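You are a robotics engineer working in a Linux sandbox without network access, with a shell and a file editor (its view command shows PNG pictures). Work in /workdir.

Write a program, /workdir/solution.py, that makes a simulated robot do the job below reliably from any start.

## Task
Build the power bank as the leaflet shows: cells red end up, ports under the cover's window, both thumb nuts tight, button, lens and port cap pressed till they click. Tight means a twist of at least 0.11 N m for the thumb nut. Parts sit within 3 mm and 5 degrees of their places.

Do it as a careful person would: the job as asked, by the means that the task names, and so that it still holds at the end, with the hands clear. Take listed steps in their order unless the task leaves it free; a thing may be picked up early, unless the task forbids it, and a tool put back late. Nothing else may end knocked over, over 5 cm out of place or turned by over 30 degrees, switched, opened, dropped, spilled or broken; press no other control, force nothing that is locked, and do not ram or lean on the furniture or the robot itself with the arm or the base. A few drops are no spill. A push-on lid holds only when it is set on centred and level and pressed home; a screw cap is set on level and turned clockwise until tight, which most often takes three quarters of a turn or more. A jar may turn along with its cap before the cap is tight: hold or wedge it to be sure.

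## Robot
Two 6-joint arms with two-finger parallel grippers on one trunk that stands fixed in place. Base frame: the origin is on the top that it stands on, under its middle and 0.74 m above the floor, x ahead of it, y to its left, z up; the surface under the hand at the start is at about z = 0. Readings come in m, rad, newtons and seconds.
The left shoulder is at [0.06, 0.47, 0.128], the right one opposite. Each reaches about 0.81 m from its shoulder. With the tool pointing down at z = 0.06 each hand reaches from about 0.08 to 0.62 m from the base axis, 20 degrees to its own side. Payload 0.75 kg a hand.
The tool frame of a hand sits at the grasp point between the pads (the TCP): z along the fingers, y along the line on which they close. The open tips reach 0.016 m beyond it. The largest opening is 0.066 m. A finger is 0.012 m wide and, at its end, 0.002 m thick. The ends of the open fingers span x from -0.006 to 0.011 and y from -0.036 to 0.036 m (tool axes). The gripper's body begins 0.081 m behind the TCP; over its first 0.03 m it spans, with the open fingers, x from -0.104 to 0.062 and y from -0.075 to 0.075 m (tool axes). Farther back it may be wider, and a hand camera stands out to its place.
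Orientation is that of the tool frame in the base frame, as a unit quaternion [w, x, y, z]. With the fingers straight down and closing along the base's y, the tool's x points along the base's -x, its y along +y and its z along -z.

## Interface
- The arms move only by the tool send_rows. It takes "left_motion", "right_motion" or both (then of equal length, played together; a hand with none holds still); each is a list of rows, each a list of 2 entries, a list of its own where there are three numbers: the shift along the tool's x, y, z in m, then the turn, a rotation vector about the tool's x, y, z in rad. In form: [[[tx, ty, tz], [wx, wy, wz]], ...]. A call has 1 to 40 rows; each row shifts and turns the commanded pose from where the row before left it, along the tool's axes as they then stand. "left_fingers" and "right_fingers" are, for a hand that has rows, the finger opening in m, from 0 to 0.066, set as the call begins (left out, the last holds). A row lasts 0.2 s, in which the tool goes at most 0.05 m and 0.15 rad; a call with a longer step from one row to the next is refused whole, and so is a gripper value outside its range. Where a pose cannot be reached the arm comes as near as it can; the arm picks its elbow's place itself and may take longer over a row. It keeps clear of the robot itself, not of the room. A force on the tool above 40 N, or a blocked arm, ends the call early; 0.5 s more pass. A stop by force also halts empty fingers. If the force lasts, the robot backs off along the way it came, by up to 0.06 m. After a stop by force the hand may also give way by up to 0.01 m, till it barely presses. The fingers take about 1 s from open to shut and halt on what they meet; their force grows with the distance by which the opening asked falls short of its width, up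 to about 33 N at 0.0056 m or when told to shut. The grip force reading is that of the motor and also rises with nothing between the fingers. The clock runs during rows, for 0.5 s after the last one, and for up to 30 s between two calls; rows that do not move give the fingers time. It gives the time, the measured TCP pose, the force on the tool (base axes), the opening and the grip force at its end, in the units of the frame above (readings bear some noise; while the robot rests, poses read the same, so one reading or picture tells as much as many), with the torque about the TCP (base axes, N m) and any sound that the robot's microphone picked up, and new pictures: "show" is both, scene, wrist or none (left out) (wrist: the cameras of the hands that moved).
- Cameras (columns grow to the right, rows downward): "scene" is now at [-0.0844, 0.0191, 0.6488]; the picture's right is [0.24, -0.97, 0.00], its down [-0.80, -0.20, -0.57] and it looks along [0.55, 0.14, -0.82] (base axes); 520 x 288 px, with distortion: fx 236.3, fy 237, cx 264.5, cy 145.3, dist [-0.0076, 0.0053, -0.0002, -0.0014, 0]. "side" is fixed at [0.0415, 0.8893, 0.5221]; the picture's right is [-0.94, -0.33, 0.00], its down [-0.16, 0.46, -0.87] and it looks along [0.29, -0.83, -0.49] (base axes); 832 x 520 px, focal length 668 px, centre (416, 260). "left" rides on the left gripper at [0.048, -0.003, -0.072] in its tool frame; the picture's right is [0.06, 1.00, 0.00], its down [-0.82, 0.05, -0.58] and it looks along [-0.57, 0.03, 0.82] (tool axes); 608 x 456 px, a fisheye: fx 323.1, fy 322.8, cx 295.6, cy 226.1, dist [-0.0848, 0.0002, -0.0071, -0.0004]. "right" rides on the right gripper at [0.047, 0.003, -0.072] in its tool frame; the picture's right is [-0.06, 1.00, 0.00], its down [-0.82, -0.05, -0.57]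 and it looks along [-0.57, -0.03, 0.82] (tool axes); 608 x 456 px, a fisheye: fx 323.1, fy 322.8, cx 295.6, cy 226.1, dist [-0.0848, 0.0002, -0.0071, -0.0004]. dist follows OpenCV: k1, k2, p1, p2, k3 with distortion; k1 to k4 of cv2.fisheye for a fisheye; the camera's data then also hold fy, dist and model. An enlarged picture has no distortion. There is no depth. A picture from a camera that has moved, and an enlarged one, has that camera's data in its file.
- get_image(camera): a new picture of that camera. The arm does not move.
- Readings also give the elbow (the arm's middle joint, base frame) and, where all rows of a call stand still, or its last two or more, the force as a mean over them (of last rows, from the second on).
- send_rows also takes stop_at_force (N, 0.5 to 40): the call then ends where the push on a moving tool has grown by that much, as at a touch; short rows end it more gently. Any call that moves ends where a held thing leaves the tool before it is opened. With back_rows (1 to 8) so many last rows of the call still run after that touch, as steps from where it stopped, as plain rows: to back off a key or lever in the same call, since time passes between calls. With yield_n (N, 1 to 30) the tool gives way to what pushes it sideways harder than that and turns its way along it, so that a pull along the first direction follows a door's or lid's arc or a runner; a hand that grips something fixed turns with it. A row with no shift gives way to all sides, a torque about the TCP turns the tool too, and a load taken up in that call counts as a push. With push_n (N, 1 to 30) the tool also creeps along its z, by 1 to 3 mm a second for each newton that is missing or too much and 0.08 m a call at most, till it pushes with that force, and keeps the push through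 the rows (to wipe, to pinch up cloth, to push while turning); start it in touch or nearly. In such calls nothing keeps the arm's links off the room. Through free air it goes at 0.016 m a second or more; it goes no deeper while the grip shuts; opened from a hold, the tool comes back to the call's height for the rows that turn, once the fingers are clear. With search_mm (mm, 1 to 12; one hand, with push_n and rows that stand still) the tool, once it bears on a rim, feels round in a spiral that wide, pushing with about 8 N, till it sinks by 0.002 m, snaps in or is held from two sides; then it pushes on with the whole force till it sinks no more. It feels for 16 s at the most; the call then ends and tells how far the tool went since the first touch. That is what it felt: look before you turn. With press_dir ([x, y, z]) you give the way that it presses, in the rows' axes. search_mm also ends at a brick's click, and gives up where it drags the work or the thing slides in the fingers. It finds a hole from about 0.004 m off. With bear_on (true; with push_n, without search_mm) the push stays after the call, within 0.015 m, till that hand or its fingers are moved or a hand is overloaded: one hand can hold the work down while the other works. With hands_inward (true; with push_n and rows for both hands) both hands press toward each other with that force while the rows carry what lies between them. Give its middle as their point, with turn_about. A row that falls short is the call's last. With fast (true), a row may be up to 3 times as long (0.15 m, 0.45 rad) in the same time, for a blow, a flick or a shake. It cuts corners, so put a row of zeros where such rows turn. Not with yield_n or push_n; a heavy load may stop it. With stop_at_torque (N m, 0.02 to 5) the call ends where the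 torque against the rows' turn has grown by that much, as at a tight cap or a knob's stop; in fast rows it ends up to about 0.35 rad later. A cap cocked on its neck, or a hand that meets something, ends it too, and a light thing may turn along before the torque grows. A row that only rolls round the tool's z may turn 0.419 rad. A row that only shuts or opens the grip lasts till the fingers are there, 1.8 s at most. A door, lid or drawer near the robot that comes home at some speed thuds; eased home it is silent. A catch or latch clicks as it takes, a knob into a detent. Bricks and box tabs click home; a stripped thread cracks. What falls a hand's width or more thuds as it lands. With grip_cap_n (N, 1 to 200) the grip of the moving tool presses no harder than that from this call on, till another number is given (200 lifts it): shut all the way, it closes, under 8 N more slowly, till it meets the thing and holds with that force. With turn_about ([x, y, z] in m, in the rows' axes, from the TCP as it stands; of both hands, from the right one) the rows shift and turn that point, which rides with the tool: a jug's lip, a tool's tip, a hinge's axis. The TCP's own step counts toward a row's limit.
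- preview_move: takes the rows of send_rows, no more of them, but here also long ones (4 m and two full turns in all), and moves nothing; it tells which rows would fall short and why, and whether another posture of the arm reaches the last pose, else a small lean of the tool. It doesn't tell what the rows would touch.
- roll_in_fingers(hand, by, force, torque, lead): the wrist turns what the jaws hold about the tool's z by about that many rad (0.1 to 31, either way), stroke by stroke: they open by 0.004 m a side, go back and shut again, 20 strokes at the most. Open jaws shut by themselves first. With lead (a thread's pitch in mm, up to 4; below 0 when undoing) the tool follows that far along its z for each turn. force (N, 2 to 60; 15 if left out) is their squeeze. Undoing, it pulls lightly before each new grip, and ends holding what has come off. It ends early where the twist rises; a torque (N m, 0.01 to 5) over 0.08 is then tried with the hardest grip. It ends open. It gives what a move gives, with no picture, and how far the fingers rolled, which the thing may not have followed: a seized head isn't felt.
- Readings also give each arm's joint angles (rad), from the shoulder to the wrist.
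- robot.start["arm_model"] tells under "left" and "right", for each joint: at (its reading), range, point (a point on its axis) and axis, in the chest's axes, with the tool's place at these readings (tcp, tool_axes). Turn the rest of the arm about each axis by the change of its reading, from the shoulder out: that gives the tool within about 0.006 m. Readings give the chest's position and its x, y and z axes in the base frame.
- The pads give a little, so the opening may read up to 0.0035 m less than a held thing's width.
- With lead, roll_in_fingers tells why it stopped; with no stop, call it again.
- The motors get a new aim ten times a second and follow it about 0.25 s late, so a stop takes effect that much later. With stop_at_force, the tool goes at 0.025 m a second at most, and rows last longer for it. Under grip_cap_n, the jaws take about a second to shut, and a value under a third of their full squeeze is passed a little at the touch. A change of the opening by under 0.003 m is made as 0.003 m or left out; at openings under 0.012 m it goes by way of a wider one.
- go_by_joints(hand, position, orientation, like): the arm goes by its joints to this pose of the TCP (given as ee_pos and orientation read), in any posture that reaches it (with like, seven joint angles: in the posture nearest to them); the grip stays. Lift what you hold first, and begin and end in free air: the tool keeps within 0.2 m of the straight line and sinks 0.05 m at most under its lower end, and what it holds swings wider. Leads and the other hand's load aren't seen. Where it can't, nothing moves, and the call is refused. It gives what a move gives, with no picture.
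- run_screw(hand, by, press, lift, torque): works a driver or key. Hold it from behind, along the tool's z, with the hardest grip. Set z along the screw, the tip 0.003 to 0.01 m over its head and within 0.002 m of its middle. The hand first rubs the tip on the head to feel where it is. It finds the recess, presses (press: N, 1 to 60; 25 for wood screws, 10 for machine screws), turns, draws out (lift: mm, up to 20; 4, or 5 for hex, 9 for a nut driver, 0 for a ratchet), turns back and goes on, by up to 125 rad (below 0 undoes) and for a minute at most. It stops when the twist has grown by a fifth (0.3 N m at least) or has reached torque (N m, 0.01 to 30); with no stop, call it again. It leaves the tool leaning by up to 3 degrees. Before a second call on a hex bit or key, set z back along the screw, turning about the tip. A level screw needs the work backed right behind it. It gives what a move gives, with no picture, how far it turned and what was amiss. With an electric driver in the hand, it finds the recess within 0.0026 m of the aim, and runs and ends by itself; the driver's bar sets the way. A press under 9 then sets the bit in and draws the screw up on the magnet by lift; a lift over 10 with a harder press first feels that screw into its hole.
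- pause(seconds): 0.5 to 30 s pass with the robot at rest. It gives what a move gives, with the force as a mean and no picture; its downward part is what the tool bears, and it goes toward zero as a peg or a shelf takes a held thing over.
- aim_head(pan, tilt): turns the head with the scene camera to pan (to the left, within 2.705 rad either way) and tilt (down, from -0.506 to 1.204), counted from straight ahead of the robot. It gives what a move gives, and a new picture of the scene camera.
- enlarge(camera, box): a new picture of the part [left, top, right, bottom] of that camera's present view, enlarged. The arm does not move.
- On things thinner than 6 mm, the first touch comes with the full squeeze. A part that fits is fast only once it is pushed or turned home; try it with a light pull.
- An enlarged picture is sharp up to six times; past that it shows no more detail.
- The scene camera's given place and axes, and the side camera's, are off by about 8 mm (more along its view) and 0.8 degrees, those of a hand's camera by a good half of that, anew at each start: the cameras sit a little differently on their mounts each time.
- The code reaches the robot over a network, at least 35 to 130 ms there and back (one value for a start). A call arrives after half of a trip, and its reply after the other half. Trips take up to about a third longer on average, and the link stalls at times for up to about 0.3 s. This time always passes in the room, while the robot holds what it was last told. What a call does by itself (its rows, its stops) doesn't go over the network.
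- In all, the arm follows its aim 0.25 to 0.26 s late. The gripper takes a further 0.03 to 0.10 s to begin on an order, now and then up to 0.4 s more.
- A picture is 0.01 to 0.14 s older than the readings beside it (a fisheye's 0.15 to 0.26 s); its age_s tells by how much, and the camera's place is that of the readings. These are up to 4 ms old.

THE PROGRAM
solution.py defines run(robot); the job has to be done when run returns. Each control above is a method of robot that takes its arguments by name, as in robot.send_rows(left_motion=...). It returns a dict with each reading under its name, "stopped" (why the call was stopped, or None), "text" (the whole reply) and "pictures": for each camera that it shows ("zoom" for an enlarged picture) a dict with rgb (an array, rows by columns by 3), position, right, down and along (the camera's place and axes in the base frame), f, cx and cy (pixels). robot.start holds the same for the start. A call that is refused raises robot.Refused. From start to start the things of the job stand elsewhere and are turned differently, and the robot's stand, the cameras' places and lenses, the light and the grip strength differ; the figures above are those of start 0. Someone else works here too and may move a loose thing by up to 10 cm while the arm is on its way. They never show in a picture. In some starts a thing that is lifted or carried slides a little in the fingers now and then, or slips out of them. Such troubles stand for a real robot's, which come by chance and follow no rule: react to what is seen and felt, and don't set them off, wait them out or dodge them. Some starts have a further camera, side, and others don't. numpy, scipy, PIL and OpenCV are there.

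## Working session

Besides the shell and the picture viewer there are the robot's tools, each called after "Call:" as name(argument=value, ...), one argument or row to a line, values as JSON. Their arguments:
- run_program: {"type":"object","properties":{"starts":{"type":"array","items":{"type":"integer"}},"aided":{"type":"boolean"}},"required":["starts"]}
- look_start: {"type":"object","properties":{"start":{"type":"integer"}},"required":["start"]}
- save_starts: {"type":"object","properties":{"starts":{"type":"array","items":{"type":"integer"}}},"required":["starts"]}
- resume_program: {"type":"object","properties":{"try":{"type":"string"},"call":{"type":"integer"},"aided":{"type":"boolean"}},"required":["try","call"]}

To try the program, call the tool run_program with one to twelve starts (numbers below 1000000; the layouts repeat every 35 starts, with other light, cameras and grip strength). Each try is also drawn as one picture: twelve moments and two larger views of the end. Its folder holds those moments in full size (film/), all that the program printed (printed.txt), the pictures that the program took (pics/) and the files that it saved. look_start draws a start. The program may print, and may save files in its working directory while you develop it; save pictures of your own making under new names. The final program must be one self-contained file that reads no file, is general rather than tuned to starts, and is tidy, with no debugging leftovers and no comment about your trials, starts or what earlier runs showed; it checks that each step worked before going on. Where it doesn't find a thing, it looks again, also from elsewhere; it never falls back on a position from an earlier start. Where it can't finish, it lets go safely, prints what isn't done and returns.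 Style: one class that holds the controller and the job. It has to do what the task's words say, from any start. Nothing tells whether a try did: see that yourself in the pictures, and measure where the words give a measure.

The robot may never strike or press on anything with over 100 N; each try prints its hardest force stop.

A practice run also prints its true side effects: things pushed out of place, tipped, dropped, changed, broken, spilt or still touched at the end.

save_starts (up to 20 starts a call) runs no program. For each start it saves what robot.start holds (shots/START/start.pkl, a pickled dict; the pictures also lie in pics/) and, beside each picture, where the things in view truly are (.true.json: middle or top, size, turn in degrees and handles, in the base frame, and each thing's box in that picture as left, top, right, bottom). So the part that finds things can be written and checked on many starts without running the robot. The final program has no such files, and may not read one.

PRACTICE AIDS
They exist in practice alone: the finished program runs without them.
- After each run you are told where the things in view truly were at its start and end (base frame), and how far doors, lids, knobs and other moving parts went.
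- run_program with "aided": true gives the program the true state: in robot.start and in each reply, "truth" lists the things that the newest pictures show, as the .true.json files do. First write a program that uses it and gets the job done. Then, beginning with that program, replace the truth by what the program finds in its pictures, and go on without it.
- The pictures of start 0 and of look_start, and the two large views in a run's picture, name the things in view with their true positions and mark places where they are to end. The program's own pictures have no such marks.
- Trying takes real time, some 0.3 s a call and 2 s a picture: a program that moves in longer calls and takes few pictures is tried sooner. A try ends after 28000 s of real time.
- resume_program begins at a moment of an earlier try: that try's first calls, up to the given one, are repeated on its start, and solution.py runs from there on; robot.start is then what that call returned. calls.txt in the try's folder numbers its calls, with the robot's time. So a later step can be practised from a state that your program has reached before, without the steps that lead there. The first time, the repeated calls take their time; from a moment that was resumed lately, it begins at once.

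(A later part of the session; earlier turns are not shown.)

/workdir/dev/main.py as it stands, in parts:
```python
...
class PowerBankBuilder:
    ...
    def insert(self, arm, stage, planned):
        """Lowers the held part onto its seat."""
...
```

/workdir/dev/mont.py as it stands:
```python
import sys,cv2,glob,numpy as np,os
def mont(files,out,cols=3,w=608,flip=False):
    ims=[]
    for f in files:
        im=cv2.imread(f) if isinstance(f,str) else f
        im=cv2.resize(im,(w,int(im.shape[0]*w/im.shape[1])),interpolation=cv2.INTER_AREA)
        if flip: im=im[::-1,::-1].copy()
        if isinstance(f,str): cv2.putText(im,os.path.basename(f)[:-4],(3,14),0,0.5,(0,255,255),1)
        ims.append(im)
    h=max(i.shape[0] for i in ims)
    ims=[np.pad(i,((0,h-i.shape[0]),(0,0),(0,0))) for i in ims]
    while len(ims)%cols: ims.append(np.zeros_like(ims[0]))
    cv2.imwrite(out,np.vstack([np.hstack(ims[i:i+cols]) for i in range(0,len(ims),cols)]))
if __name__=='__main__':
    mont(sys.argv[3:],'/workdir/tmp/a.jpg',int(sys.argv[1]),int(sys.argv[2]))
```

```bash
cd /workdir; for s in 7024 7025 7028 7029 123457; do echo "== $s"; ls runs/055_start$s | head; cat runs/055_start$s/printed.txt; wc -l runs/055_start$s/calls.txt; ls runs/055_start$s/pics | wc -l; done; cat dev/harness.py; cat dev/wrap.py; cat dev/replay.py; cat dev/drop.py
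```

```text
== 7024
calls.txt
film
film.png
pics
printed.txt
solution.py
cover: the fingers did not close on it
cover: it is not to be seen
cover: it is not to be seen
cover: it is not to be seen
cover: it is not to be seen
Stopped: cover: it is not to be seen. Not fitted: cover, thumb nut, thumb nut, button, lens, port cap
919 runs/055_start7024/calls.txt
542
== 7025
calls.txt
film
film.png
pics
printed.txt
solution.py
cover: it slipped out of the fingers
cover: there is no room for the fingers
cover: there is no room for the fingers
cover: there is no room for the fingers
cover: there is no room for the fingers
Stopped: cover: there is no room for the fingers. Not fitted: cover, thumb nut, thumb nut, button, lens, port cap
948 runs/055_start7025/calls.txt
576
== 7028
calls.txt
film
film.png
pics
printed.txt
solution.py
cage: it slipped out of the fingers
cage: it is not to be seen
cage: it is not to be seen
cage: it is not to be seen
cage: it is not to be seen
Stopped: cage: it is not to be seen. Not fitted: cage, cell, cell, cell, cell, cell, cell, cell, cell, plate, spacer, spacer, board, case, cover, thumb nut, thumb nut, button, lens, port cap
475 runs/055_start7028/calls.txt
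324
== 7029
calls.txt
film
film.png
pics
printed.txt
solution.py
cell: it slipped out of the fingers
cell: it slipped out of the fingers
cell: there is no room for the fingers
cell: there is no room for the fingers
cell: there is no room for the fingers
cell: there is no room for the fingers
Stopped: cell: there is no room for the fingers. Not fitted: cell, plate, spacer, spacer, board, case, cover, thumb nut, thumb nut, button, lens, port cap
935 runs/055_start7029/calls.txt
562
== 123457
calls.txt
film
film.png
pics
printed.txt
solution.py
thumb nut: there is no room for the fingers
thumb nut: there is no room for the fingers
thumb nut: there is no room for the fingers
thumb nut: there is no room for the fingers
thumb nut: there is no room for the fingers
Stopped: thumb nut: there is no room for the fingers. Not fitted: thumb nut, button, lens, port cap
1173 runs/055_start123457/calls.txt
630
import os;os.environ["OMP_NUM_THREADS"]=os.environ["OPENBLAS_NUM_THREADS"]="1"
import pickle,time,sys,traceback,os
import main
from main import *
del run
np.set_printoptions(precision=2,suppress=True,linewidth=200)
KINDS={k.name:k for k in vars(main).values() if isinstance(k,SimpleNamespace) and hasattr(k,'edges')}
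class Pk(pickle.Pickler):
    def persistent_id(s,o): return None if not isinstance(o,SimpleNamespace) else o.name if hasattr(o,'edges') else [x is o for x in STAGES].index(True) if hasattr(o,'entry') else None
class Un(pickle.Unpickler):
    def persistent_load(s,n): return KINDS[n] if n in KINDS else STAGES[n]
LOG=sys.stdout if os.getcwd() in('/workdir','/workdir/dev') else open('log.txt','w')
class Proxy:
    def __init__(s,robot,n=0): s._r=robot;s.n=n;s.start=robot.start;s.Refused=robot.Refused;s.log=[];s.last=robot.start;s.clock=robot.start.get('clock',0)
    def __getattr__(s,name):
        f=getattr(s._r,name)
        def call(**k):
            s.n+=1
            try: r=f(**k)
            except s._r.Refused as e: print('REFUSED',s.n,name,e);raise
            s.log.append((s.n,name,k,{a:b for a,b in r.items() if a!='pictures'}))
            if 'clock' in r: s.last=r;s.clock=r['clock']
            if r['stopped']: print('  [%d] stopped: %s'%(s.n,r['stopped'][:150]),file=LOG)
            odd={a:b for a,b in r.items() if 'sound' in a or 'heard' in a}
            if odd or name in('roll_in_fingers',) or 'push_n' in k: print(s.n,'TEXT',odd,' | '.join(l for l in r['text'].split('\n') if not l.startswith(('left_','right_','chest','head pan'))),file=LOG)
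            return r
        return call
class Dev(PowerBankBuilder):
    def __init__(s,robot,state=None):
        s.looks=[];s.moves=[];s.fits=[]
        if state is None: super().__init__(Proxy(robot))
        else:
            n,d=state;s.clicks=0;s.__dict__.update(d);[a.__dict__.setdefault("barred",[]) for a in s.arms];s.robot=Proxy(robot,n)
    def read(s,reply):
        for a in s.arms: a.force=np.array(reply[a.name+'_ft_force'])
        return super().read(reply)
    def look(s,arm,box=None):
        v=super().look(arm,box);v.n=s.robot.n
        s.looks.append(dict(n=s.robot.n,arm=arm.name,q=arm.q.copy(),width=arm.width,box=box,pose=v.pose,centre=v.centre));return v
    def send(s,arm,aims,*a,**k):
        q0=arm.q.copy();r=super().send(arm,aims,*a,**k)
        s.moves.append(dict(n=s.robot.n,arm=arm.name,q0=q0,q=arm.q.copy(),aims=np.array(aims),way=arm.way.copy(),trim=arm.trim.copy(),force=arm.force,stopped=r['stopped']));return r
    def note(s,*w):
        print(s.robot.n,*w,file=LOG,flush=True)
        if w[0] in('MISHAP','JAM'): print(s.robot.n,'stage',len(s.fitted),*w)
    def complete(s,stage):
        super().complete(stage);s.checkpoint(str(len(s.fitted)));s.dump()
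    def checkpoint(s,name):
        d={k:v for k,v in s.__dict__.items() if k not in('robot','looks','moves','fits')}
        Pk(open(f'ck_{name}.pkl','wb')).dump((s.robot.n,d));print(f'== {name}: call {s.robot.n} clock {s.robot.clock:.0f} cpu {time.process_time():.0f}',file=LOG,flush=True)
    def dump(s):
        Pk(open('dev.pkl','wb')).dump(dict(looks=s.looks,moves=s.moves,fits=s.fits,arms=s.arms,calls=s.robot.log,parts=getattr(s,'parts',[])))
def go(robot,job,state=None):
    b=Dev(robot,Un(open(state,'rb')).load() if state else None);t=time.process_time()
    try: job(b)
    except Exception: print(traceback.format_exc()[-900:])
    finally: b.dump();print('fitted %d cpu %.1f clock %.0f calls %d'%(len(b.fitted),time.process_time()-t,b.robot.clock,b.robot.n))
def peek(b,arm,target,size,yaw,lean,dist,ang=15,tip=0):
    T=tool_pose((0,0,0),yaw*DEG,lean*DEG,tip*DEG);local=np.array([.048-dist*np.sin(ang*DEG),0,-.072+dist*np.cos(ang*DEG)])
    T[:3,3]=np.array(target)-T[:3,:3]@local;T=b.within_reach(arm,T)
    if np.linalg.norm(T[:2,3]-b.tool(arm)[:2,3])>.1 or abs(b.joints(arm,T)-arm.q)[5]>.5: b.travel(arm,T,height=.17)
    else: b.move(arm,T)
    w=b.look(arm);pts=np.array(target)+np.array([(x,y,z) for x in(-1,1) for y in(-1,1) for z in(-1,1)])*size
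    return w,b.close_look(arm,w,pts)

def P(kind,x,y,z,yaw=0): return SimpleNamespace(kind=kind,sure=True,pose=frame((x,y,z),(0,0,yaw*DEG)))
import sys; sys.path.insert(0,'/workdir/dev')
from harness import *
def job(b): b.build()
def run(robot): go(robot,job)
"""replay.py FILE RUN START: feeds a recorded try to a final file and compares its calls."""
import sys,glob,json,pickle,importlib.util
sys.path.insert(0,'/workdir/dev')
from harness import Un,np
from PIL import Image
spec=importlib.util.spec_from_file_location('fin',sys.argv[1]);fin=importlib.util.module_from_spec(spec);spec.loader.exec_module(fin)
run=f'/workdir/runs/{sys.argv[2]}';calls=Un(open(run+'/dev.pkl','rb')).load()['calls']
pics=sorted(glob.glob(run+'/pics/*.png'),key=lambda p:int(p.split('/')[-1].split('_')[0]));pics=[p for p in pics if '/000_' not in p]
class R:
    class Refused(Exception): pass
    def __init__(s): s.start=pickle.load(open(f'/workdir/shots/{sys.argv[3]}/start.pkl','rb'));s.i=0;s.p=0;s.worst=0
    def __getattr__(s,name):
        def call(**k):
            n,nm,kk,r=calls[s.i];s.i+=1
            assert nm==name and set(k)==set(kk),(n,nm,name,k.keys(),kk.keys())
            for a in k:
                if isinstance(k[a],str): assert k[a]==kk[a]
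                else:
                    assert np.shape(k[a])==np.shape(kk[a]),(n,a)
                    d=np.abs(np.subtract(k[a],kk[a])).max()
                    if d>max(3*s.worst,1e-7): print(n,name,a,d)
                    s.worst=max(s.worst,d)
            r=dict(r)
            if name in('get_image','enlarge','aim_head'):
                f=pics[s.p];s.p+=1;d=json.load(open(f[:-3]+'json'));d['rgb']=np.array(Image.open(f).convert('RGB'))
                r['pictures']={f[:-4].split('_')[-1]:d}
            return r
        return call
r=R()
try: fin.run(r)
finally: print('calls',r.i,'of',len(calls),'worst',r.worst)
import sys; sys.path.insert(0,'/workdir/dev')
from harness import *
import random,zlib
def job(b):
    b.prepare();b.checkpoint('0')
    rnd=random.Random(zlib.crc32(b.robot.start['pictures']['scene']['rgb'].tobytes()))
    kinds=[CAGE,PLATE,BOARD,COVER,CAP,NUT,SPACER,BUTTON,LENS];rnd.shuffle(kinds)
    for kind in kinds[:7]:
        stage=next(s for s in STAGES if s.kind is kind);dropped=False;mishaps=0;result='gave up'
        for _ in range(8):
            try:
                if not any(p.kind is kind for p in b.parts): raise Mishap('it is not to be seen')
                plan=b.plan(stage)
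                if not dropped:
                    b.pick(plan);arm=plan.arm;dropped=True
                    T=shifted(b.tool(arm),rnd.uniform(-.01,.01),rnd.uniform(-.01,.01),rnd.uniform(.035,.06))@frame(turn=(rnd.uniform(-.1,.1),rnd.uniform(-.1,.1),rnd.uniform(-.1,.1)))
                    b.move(arm,b.within_reach(arm,T));arm.held=None;b.note('DROP',kind.name)
                    b.let_go();b.parts=[p for p in b.parts if p.kind is not kind or p is plan.part];b.survey(SWEEPS[:1]);b.checkpoint('d'+kind.name[:4])
                    dp=[p for p in b.parts if p.kind is kind]
                    print(kind.name,'from',(1000*middle_of(kind,plan.start)).round(),'to',[((1000*middle_of(kind,p.pose)).round().tolist(),round(tilt_of(p.pose)/DEG)) for p in dp],end=' ')
                    if b.missing(kind): b.parts=[p for p in b.parts if p.kind is not kind]
                    elif len(dp)>1:
                        near=min(dp,key=lambda p:np.linalg.norm(p.pose[:3,3]-plan.start[:3,3]))
                elif plan.stage is None: b.carry_out(plan)
                else:
                    b.note('PLAN fit',kind.name,round(plan.rating*1000,1));b.pick(plan);arm=plan.arm
                    ok=b.measure_held(arm,b.look(arm));off=step(inverse(plan.grip.pose),arm.held)
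                    result='OK' if ok else 'bad hold';result+=' %s'%(1000*off).round()
                    b.set_down(arm,plan.start);plan.part.sure=True;break
            except Mishap as m:
                b.note('mishap',m);print('[%d %s]'%(b.robot.n,m),end=' ');mishaps+=1;b.let_go()
                if mishaps==2: break
                b.survey(SWEEPS[:mishaps+1])
        print(result,b.robot.n);b.dump()
def run(robot): go(robot,job)
```

```bash
cd /workdir; python3 dev/ends.py 055; ls runs/055_start7024; ls runs/055_start7024/film; cat dev/show.sh; cat dev/fv.py; cat dev/t60.py; cat dev/t20.py
```

```text
055_start123457 8; 055_start271828 8; 055_start31415 8; 055_start500001 8; 055_start7024 6; 055_start7025 8; 055_start7026 8; 055_start7027 8; 055_start7028 1; 055_start7029 4; 055_start876543 9; 055_start999999 8; calls.txt
film
film.png
pics
printed.txt
solution.py
00_0s.png
01_26s.png
02_76s.png
03_119s.png
04_202s.png
05_283s.png
06_437s.png
07_601s.png
08_744s.png
09_869s.png
10_1075s.png
11_1248s.png
awk -v a=$2 -v b=$3 '$1+0>=a && $1+0<=b' /workdir/runs/$1/log.txt | grep -v -E "${5:-nudge|level|line }" | cut -c1-${4:-200}
from off import *
# fv.py RUN cols width [w] n...  : overlays of recorded fits
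r=Run(sys.argv[1]);ims=[];F={f[0]:f for f in r.fits};ns=[int(a) for a in sys.argv[4:]] or sorted(F)
for n in ns:
    v=r.view(n,False);f=F.get(n) or F.get(n+1)
    im=draw(v,KINDS[f[1]].edges if f[1] in KINDS else STAGES[f[1]].guide if f[1]<20 else rod_edges,f[2],mask=True) if f else draw(v);cv2.putText(im,str(n),(3,32),0,1.1,(0,255,255),2);ims.append(im)
mont(ims,'/workdir/tmp/a.jpg',int(sys.argv[2]),int(sys.argv[3]))
from off import *
n,d=Un(open(f'/workdir/runs/{sys.argv[1]}/ck_{sys.argv[2]}.pkl','rb')).load();b=PowerBankBuilder.__new__(PowerBankBuilder);b.__dict__.update(d);b.note=print
kind=[k for k in KINDS.values() if k.name.startswith(sys.argv[3])][0]
st=[s for s in STAGES if s.kind is kind][0];p=[p for p in b.parts if p.kind is st.kind][0];print(1000*p.pose[:3,3],p.pose[:3,:3])
ob=b.obstacles(p.pose,[p]);out=[]
for a in b.arms:
 for g in p.kind.grips:
  for each in p.pose@p.kind.alike:
    T=each@g.pose
    if b.reaches(a,T):
        q=b.joints(a,T)+a.calibration[:6];w=g.width+2*GAPE;c=carried(T,np.vstack([*finger_points(w),HAND_CORNERS]))
        out.append((1000*b.room(a,T,g.width,GAPE,ob),a.side,180-tilt_of(T)/DEG,yaw_of(each)/DEG,b.reaches(a,shifted(T,z=.04)),1000*(c[:,2]-floor_under(c)).min(),1000*before_leaflet(c).min(),1000*hand_distance(carried(inverse(T),ob),g.width,w).min(),1000*hand_distance(carried(inverse(T),ob),g.width,w-.004).min(),*q))
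print('room side lean yaw up floor leaflet hand hand3 q')
for o in sorted(out)[::-1][:10]: print(np.array(o))
t=time.time()
try: pl=b.plan(st);print(pl.arm.name,pl.part.kind.name,pl.rating*1000,pl.start[:3,3],pl.end[:3,3],time.time()-t)
except Mishap as m: print(m)
from off import *
# planner on true layouts
r=Run('023_start0');b=r.b;b.arms=r.arms;b.left,b.right=b.arms;b.base=frame(BASE);b.note=lambda *w:None
N={'cell cage':CAGE,'cell':CELL,'contact plate':PLATE,'spacer':SPACER,'charger board':BOARD,'orange case':CASE,'top cover':COVER,'thumb nut':NUT}
for s,FL in [(int(x.rstrip("f")),180*x.endswith("f")) for x in sys.argv[1:]]:
    th=json.load(open(f'/workdir/shots/{s}/pics/000_scene.true.json'))['things'];o=[x for x in th if x['name']=='contact plate'][0]['centre'][1]-.01
    for a in b.arms: a.foot=frame((0,-o,0));a.calibration=np.zeros(18);a.barred=[]
    b.parts=[];b.fitted=[]
    for t in th:
        k=N[t['name']];c=np.array(t['centre'])-(0,o,0);tilt=t.get('tilt',0) or 0;tilt=0 if tilt<10 else tilt
        yaw=t["yaw"]+90 if not k.round else t["yaw"]+FL if tilt and k is CELL else (90 if c[0]<.21 and c[1]<0 and c[1]>-.135 else 0)
        z=.02 if k in(PLATE,BOARD,COVER) else floor_under(c)
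        b.parts.append(SimpleNamespace(kind=k,sure=True,pose=shifted(resting(k,yaw,tilt),*c[:2],z)))
    out=[];t0=time.time()
    for st in STAGES[:16]:
        for i in range(7):
            try: p=b.plan(st)
            except Mishap: out.append('!!!'+st.kind.name);p=None;break
            if p.stage is None or p.rating<.001: out.append('%s:%s%s %.1f a%.0f t%.0f/%.0f'%(p.arm.name[0],p.part.kind.name[:6],'' if p.stage else '>(%.0f,%.0f)'%tuple(1000*p.end[:2,3]),1000*p.rating,180-tilt_of(p.grip.pose)/DEG,180-tilt_of(p.start@p.grip.pose)/DEG,180-tilt_of(p.end@p.grip.pose)/DEG))
            if p.stage: p.part.pose=shifted(p.end,z=-st.drop);b.parts=[q for q in b.parts if q is not p.part];b.fitted.append(p.part);break
            p.part.pose=p.end if tilt_of(p.end)>.5 or tilt_of(p.end)<.01 else shifted(resting(p.part.kind,0),*middle_of(p.part.kind,p.end)[:2],floor_under(p.end[:3,3]))
        if p is None: break
    print(s,'o%.2f %.0fs'%(o,time.time()-t0),' | '.join(out),flush=True)
```

View /workdir/runs/055_start7024/film.png

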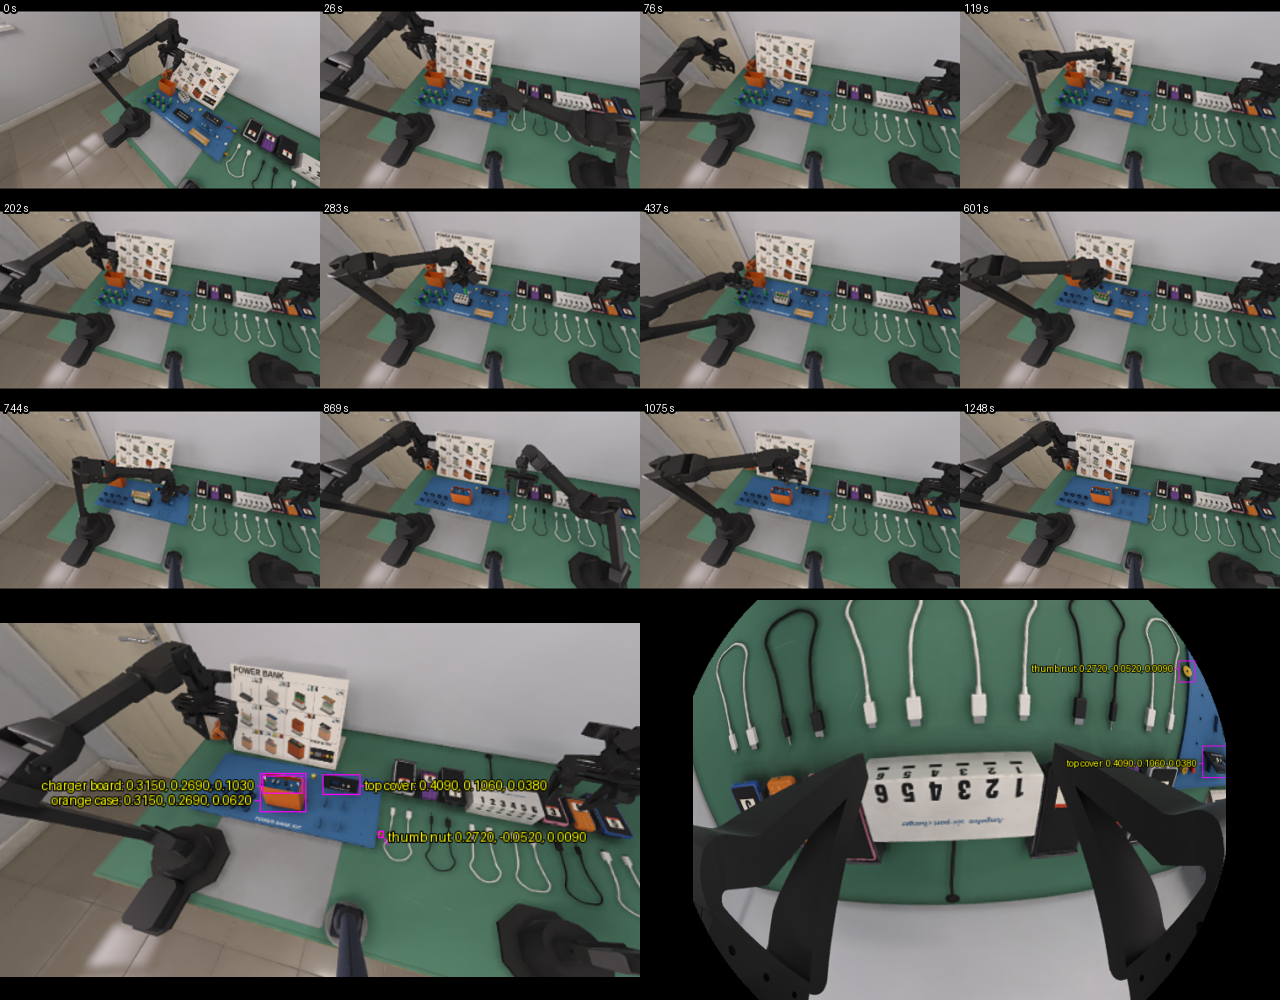

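```bash
cd /workdir; sed -n 1,5p runs/055_start7024/calls.txt | cut -c1-200; ls runs/055_start7024/pics | sed -n 380,460p | grep png | tr '\n' ' '; cat dev/off.py; grep -n "" runs/055_start7024/calls.txt | sed -n 600,720p | cut -c1-160
```

```text
1 0.1 s get_image
2 0.2 s get_image
3 1.6 s aim_head
4 1.6 s get_image
5 2.5 s go_by_joints
717_right.png 718_zoom.png 721_right.png 722_zoom.png 726_left.png 729_left.png 732_left.png 735_left.png 738_left.png 742_left.png 745_left.png 748_left.png 751_left.png 756_right.png 759_right.png 762_right.png 766_left.png 770_left.png 773_left.png 776_left.png 779_left.png 782_left.png 785_left.png 789_left.png 792_left.png 795_left.png 799_right.png 802_right.png 805_right.png 808_right.png 812_left.png 815_left.png 818_left.png 821_left.png 824_left.png 827_left.png 830_left.png 833_left.png 837_left.png 841_right.png 844_right.png import sys,glob,json,pickle,os,time;sys.path.insert(0,'/workdir/dev')
from main import *
from harness import Un,KINDS
from mont import mont
np.set_printoptions(precision=2,suppress=True,linewidth=200)
class Run:
    def __init__(s,d):
        s.d=d=d if '/' in d else sorted(glob.glob('/workdir/runs/'+d))[-1];s.__dict__.update(Un(open(d+'/dev.pkl','rb')).load());s.b=PowerBankBuilder.__new__(PowerBankBuilder);s.arm={a.name:a for a in s.arms};s.look={l['n']:l for l in s.looks}
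        fs=sorted(glob.glob(d+'/pics/*.png'),key=lambda f:int(os.path.basename(f).split('_')[0]));ns=[c[0] for c in s.calls if c[1] in('get_image','enlarge','aim_head')];s.files=dict(zip(ns[::-1],fs[::-1]))
        s.start=int(d.split('start')[-1].split('_')[0])
    def pic(s,n):
        f=s.files[n];p=json.load(open(f[:-4]+'.json'));p['rgb']=cv2.imread(f)[...,::-1].copy();return p
    def view(s,n,final=True):
        l=s.look[n];a=s.arm[l['arm']];m=s.b.mount(a);pose=s.b.tool(a,l['q'])@m if final else l['pose']
        for q,c,_ in a.sightings:
            if final and np.allclose(q,l['q']): pose=c
        v=make_view(s.pic(n),pose,[carried(inverse(m),c) for c in finger_points(l['width'])]);v.centre=l['centre'];v.n=n;v.tool=pose@inverse(m);return v
    def truth(s):
        th=json.load(open(f'/workdir/shots/{s.start%35}/pics/000_scene.true.json'))['things']
        o=[x for x in th if x['name']=='contact plate'][0]['centre'][1]-.01
        for x in th: x['centre'][1]-=o
        return th
def draw(v,model=None,pose=None,scale=1,im=None,col=(255,0,255),mask=False):
    if im is None: im=cv2.resize(v.rgb[...,::-1],None,fx=scale,fy=scale,interpolation=cv2.INTER_CUBIC)
    if mask:
        for c in cv2.findContours(v.clear,cv2.RETR_LIST,cv2.CHAIN_APPROX_NONE)[0]: cv2.polylines(im,[(c*scale).astype(np.int32)],True,(0,255,255),1)
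    if model is not None:
        e,p,n=edges_in(v,model,np.eye(4) if pose is None else pose)
        for q in p: cv2.circle(im,tuple(np.round(((q+.5)*scale-.5)*8).astype(int)),8,col,-1,cv2.LINE_AA,3)
    return im
def plan_view(v,z,lo,hi,g):
    p=grid(lo,hi,g,z);return (*mosaic([v],p),p)
def ortho(v,c,z,w,h,grain,gain=1):
    im,ok,_=plan_view(v,z,(c[0]-w/2,c[1]-h/2),(c[0]+w/2,c[1]+h/2),grain);return np.clip(im[::-1,::-1,::-1]*gain*(.5+.5*ok[::-1,::-1,None]),0,255).astype(np.uint8)

def recal(r,ns=None):
    for a in r.arms:
        ls=[l for l in r.looks if l['arm']==a.name and l['box'] is None];vs=[r.view(l['n']) for l in ls];a.sightings=[]
        for l,v in zip(ls,vs):
            a.q=l['q'];r.b.look=lambda arm:v;r.b.sight_mat(a,np.eye(18)*1e-9)
        r.b.solve_calibration(a);r.b.solve_calibration(a)
        print(a.name,len(a.sightings),np.array([gap(r.b.tool(a,q)@r.b.mount(a),cam) for q,cam,w in a.sightings]).std(0)*1000);a.sightings=[]
600:600 844.9 s send_rows
601:601 845.9 s pause
602:602 846.0 s get_image
603:603 847.2 s send_rows
604:604 848.2 s pause
605:605 848.3 s get_image
606:606 850.3 s send_rows
607:607 851.4 s pause
608:608 851.5 s get_image
609:609 852.6 s send_rows
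610:610 853.7 s pause
611:611 853.8 s get_image
612:612 855.0 s send_rows
613:613 856.0 s pause
614:614 856.1 s get_image
615:615 858.3 s send_rows
616:616 859.4 s pause
617:617 859.4 s get_image
618:618 860.6 s send_rows
619:619 861.7 s pause
620:620 861.8 s get_image
621:621 862.9 s send_rows
622:622 864.0 s pause
623:623 864.1 s get_image
624:624 866.4 s send_rows
625:625 869.4 s send_rows
626:626 870.4 s pause
627:627 870.5 s get_image
628:628 871.9 s send_rows
629:629 873.0 s pause
630:630 873.0 s get_image
631:631 874.2 s send_rows
632:632 875.3 s pause
633:633 875.4 s get_image
634:634 880.0 s send_rows
635:635 886.4 s send_rows
636:636 887.5 s pause
637:637 887.6 s get_image
638:638 887.7 s enlarge
639:639 896.3 s send_rows
640:640 898.3 s send_rows
641:641 899.3 s pause
642:642 899.4 s get_image
643:643 899.5 s enlarge
644:644 905.4 s send_rows
645:645 906.4 s pause
646:646 906.5 s get_image
647:647 906.6 s enlarge
648:648 911.6 s send_rows
649:649 912.6 s pause
650:650 912.7 s get_image
651:651 912.8 s enlarge
652:652 918.4 s send_rows
653:653 923.0 s send_rows
654:654 924.1 s pause
655:655 924.2 s get_image
656:656 924.2 s enlarge
657:657 929.9 s send_rows
658:658 930.9 s pause
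659:659 931.0 s get_image
660:660 931.1 s enlarge
661:661 940.4 s send_rows
662:662 941.4 s pause
663:663 941.5 s get_image
664:664 941.6 s enlarge
665:665 947.8 s send_rows
666:666 948.9 s pause
667:667 948.9 s get_image
668:668 949.0 s enlarge
669:669 953.7 s send_rows
670:670 955.3 s send_rows
671:671 956.4 s pause
672:672 956.4 s get_image
673:673 957.6 s send_rows
674:674 958.7 s pause
675:675 958.8 s get_image
676:676 959.9 s send_rows
677:677 961.0 s pause
678:678 961.1 s get_image
679:679 963.3 s send_rows
680:680 964.3 s pause
681:681 964.4 s get_image
682:682 965.6 s send_rows
683:683 966.7 s pause
684:684 966.7 s get_image
685:685 967.9 s send_rows
686:686 969.0 s pause
687:687 969.1 s get_image
688:688 971.3 s send_rows
689:689 972.3 s pause
690:690 972.4 s get_image
691:691 973.9 s send_rows
692:692 974.9 s pause
693:693 975.0 s get_image
694:694 976.2 s send_rows
695:695 977.3 s pause
696:696 977.3 s get_image
697:697 979.5 s send_rows
698:698 980.3 s go_by_joints
699:699 983.4 s send_rows
700:700 984.5 s pause
701:701 984.5 s get_image
702:702 985.7 s send_rows
703:703 986.8 s pause
704:704 986.9 s get_image
705:705 988.0 s send_rows
706:706 989.1 s pause
707:707 989.2 s get_image
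708:708 992.0 s send_rows
709:709 995.2 s send_rows
710:710 996.2 s pause
711:711 996.3 s get_image
712:712 997.1 s go_by_joints
713:713 998.9 s send_rows
714:714 999.9 s pause
715:715 1000.0 s get_image
716:716 1002.2 s send_rows
717:717 1003.3 s pause
718:718 1003.3 s get_image
719:719 1004.9 s send_rows
720:720 1006.0 s pause
```

```bash
cd /workdir; cat dev/mont.py; cat > dev/pm.py <<'E'
"""pm.py RUN cols width calls... : montage of the pictures at these call numbers (of calls.txt); 'a-b' ranges; for final-file runs."""
import sys,glob,os;sys.path.insert(0,'/workdir/dev')
import cv2
from mont import mont
d='/workdir/runs/'+sys.argv[1]
ns=[int(l.split()[0]) for l in open(d+'/calls.txt') if l.split()[-1] in('get_image','enlarge','aim_head')]
fs=sorted(glob.glob(d+'/pics/*.png'),key=lambda f:int(os.path.basename(f).split('_')[0]));F=dict(zip(ns[::-1],fs[::-1]))
want=[]
for a in sys.argv[4:]:
    lo,hi=(a.split('-')+[a])[:2];want+=[n for n in ns if int(lo)<=n<=int(hi)]
ims=[]
for n in want:
    im=cv2.imread(F[n]);cv2.putText(im,str(n),(3,32),0,1.1,(0,255,255),2);ims.append(im)
mont(ims,'/workdir/tmp/a.jpg',int(sys.argv[2]),int(sys.argv[3]));print([(n,os.path.basename(F[n])) for n in want])
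E
sed -n 540,600p runs/055_start7024/calls.txt | tr '\n' ';'; python3 dev/pm.py 055_start7024 4 380 500-600
```

```text
import sys,cv2,glob,numpy as np,os
def mont(files,out,cols=3,w=608,flip=False):
    ims=[]
    for f in files:
        im=cv2.imread(f) if isinstance(f,str) else f
        im=cv2.resize(im,(w,int(im.shape[0]*w/im.shape[1])),interpolation=cv2.INTER_AREA)
        if flip: im=im[::-1,::-1].copy()
        if isinstance(f,str): cv2.putText(im,os.path.basename(f)[:-4],(3,14),0,0.5,(0,255,255),1)
        ims.append(im)
    h=max(i.shape[0] for i in ims)
    ims=[np.pad(i,((0,h-i.shape[0]),(0,0),(0,0))) for i in ims]
    while len(ims)%cols: ims.append(np.zeros_like(ims[0]))
    cv2.imwrite(out,np.vstack([np.hstack(ims[i:i+cols]) for i in range(0,len(ims),cols)]))
if __name__=='__main__':
    mont(sys.argv[3:],'/workdir/tmp/a.jpg',int(sys.argv[1]),int(sys.argv[2]))
540 755.4 s send_rows;541 756.8 s send_rows;542 758.1 s send_rows;543 758.9 s go_by_joints;544 760.9 s send_rows;545 762.0 s pause;546 762.0 s get_image;547 762.1 s enlarge;548 763.9 s send_rows;549 765.6 s send_rows;550 767.4 s send_rows;551 769.2 s send_rows;552 770.6 s send_rows;553 772.4 s send_rows;554 773.6 s send_rows;555 777.5 s send_rows;556 778.6 s pause;557 778.6 s get_image;558 778.7 s enlarge;559 782.8 s send_rows;560 783.9 s pause;561 783.9 s get_image;562 784.0 s enlarge;563 785.2 s send_rows;564 787.0 s send_rows;565 788.8 s send_rows;566 790.8 s send_rows;567 792.1 s send_rows;568 793.5 s send_rows;569 800.3 s send_rows;570 801.4 s pause;571 801.5 s get_image;572 801.5 s enlarge;573 803.3 s send_rows;574 805.0 s send_rows;575 806.8 s send_rows;576 808.4 s send_rows;577 811.6 s send_rows;578 813.4 s send_rows;579 814.6 s send_rows;580 818.4 s send_rows;581 819.5 s pause;582 819.5 s get_image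;583 819.6 s enlarge;584 824.5 s send_rows;585 825.5 s pause;586 825.6 s get_image;587 825.7 s enlarge;588 826.9 s send_rows;589 828.7 s send_rows;590 830.5 s send_rows;591 832.4 s send_rows;592 834.0 s send_rows;593 835.4 s send_rows;594 836.8 s send_rows;595 838.4 s send_rows;596 839.1 s go_by_joints;597 842.5 s send_rows;598 843.6 s pause;599 843.7 s get_image;600 844.9 s send_rows;[(502, '550_left.png'), (503, '551_zoom.png'), (506, '555_left.png'), (507, '556_zoom.png'), (515, '564_left.png'), (516, '565_zoom.png'), (517, '566_zoom.png'), (529, '578_left.png'), (530, '579_zoom.png'), (533, '583_left.png'), (534, '584_zoom.png'), (546, '596_left.png'), (547, '597_zoom.png'), (557, '607_left.png'), (558, '608_zoom.png'), (561, '612_left.png'), (562, '613_zoom.png'), (571, '622_left.png'), (572, '623_zoom.png'), (582, '633_left.png'), (583, '634_zoom.png'), (586, '638_left.png'), (587, '639_zoom.png'), (599, '651_left.png')]
```

View /workdir/tmp/a.jpg

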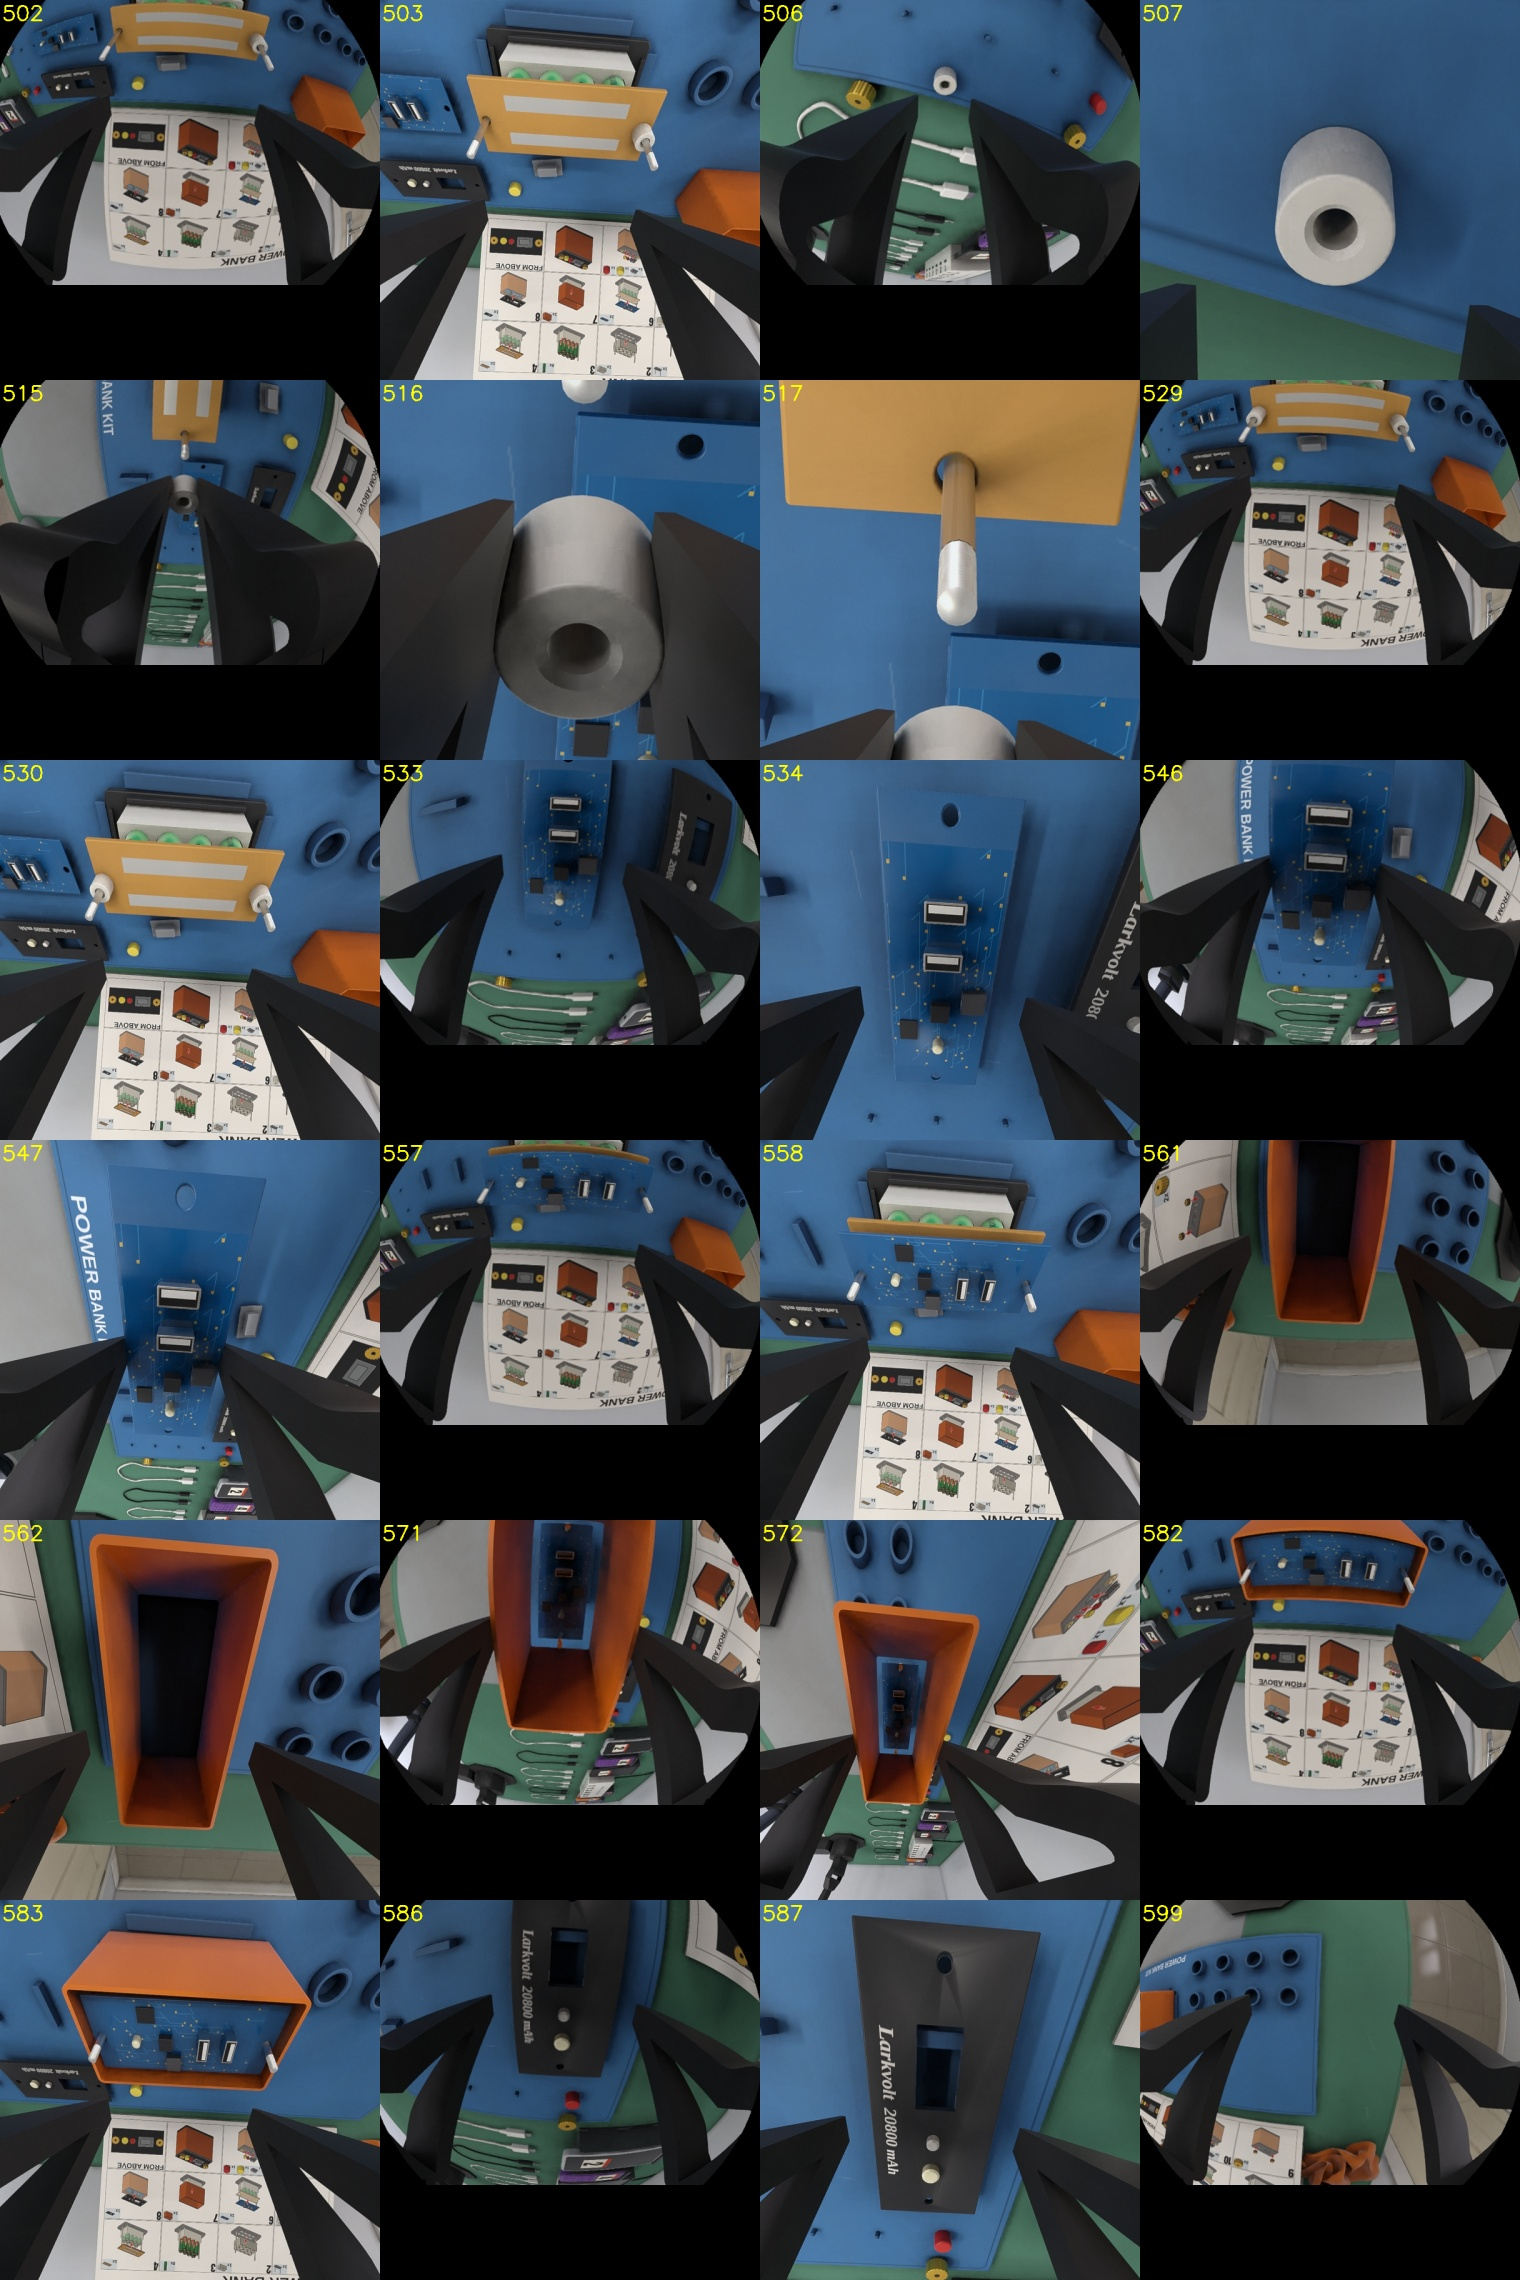

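```bash
cd /workdir; python3 dev/pm.py 055_start7024 3 500 586 599-640 >/dev/null; cp tmp/a.jpg tmp/b.jpg; for s in 7025 7028 7029 123457; do ls runs/055_start$s/film | tr '\n' ' '; echo; done
```

```text
00_0s.png 01_40s.png 02_75s.png 03_136s.png 04_205s.png 05_325s.png 06_451s.png 07_652s.png 08_764s.png 09_943s.png 10_1102s.png 11_1328s.png 
00_0s.png 01_13s.png 02_52s.png 03_75s.png 04_115s.png 05_151s.png 06_224s.png 07_279s.png 08_383s.png 09_474s.png 10_619s.png 11_667s.png 
00_0s.png 01_28s.png 02_77s.png 03_118s.png 04_218s.png 05_302s.png 06_483s.png 07_662s.png 08_817s.png 09_955s.png 10_1174s.png 11_1312s.png 
00_0s.png 01_42s.png 02_90s.png 03_155s.png 04_258s.png 05_413s.png 06_663s.png 07_821s.png 08_1019s.png 09_1256s.png 10_1552s.png 11_1842s.png 
```

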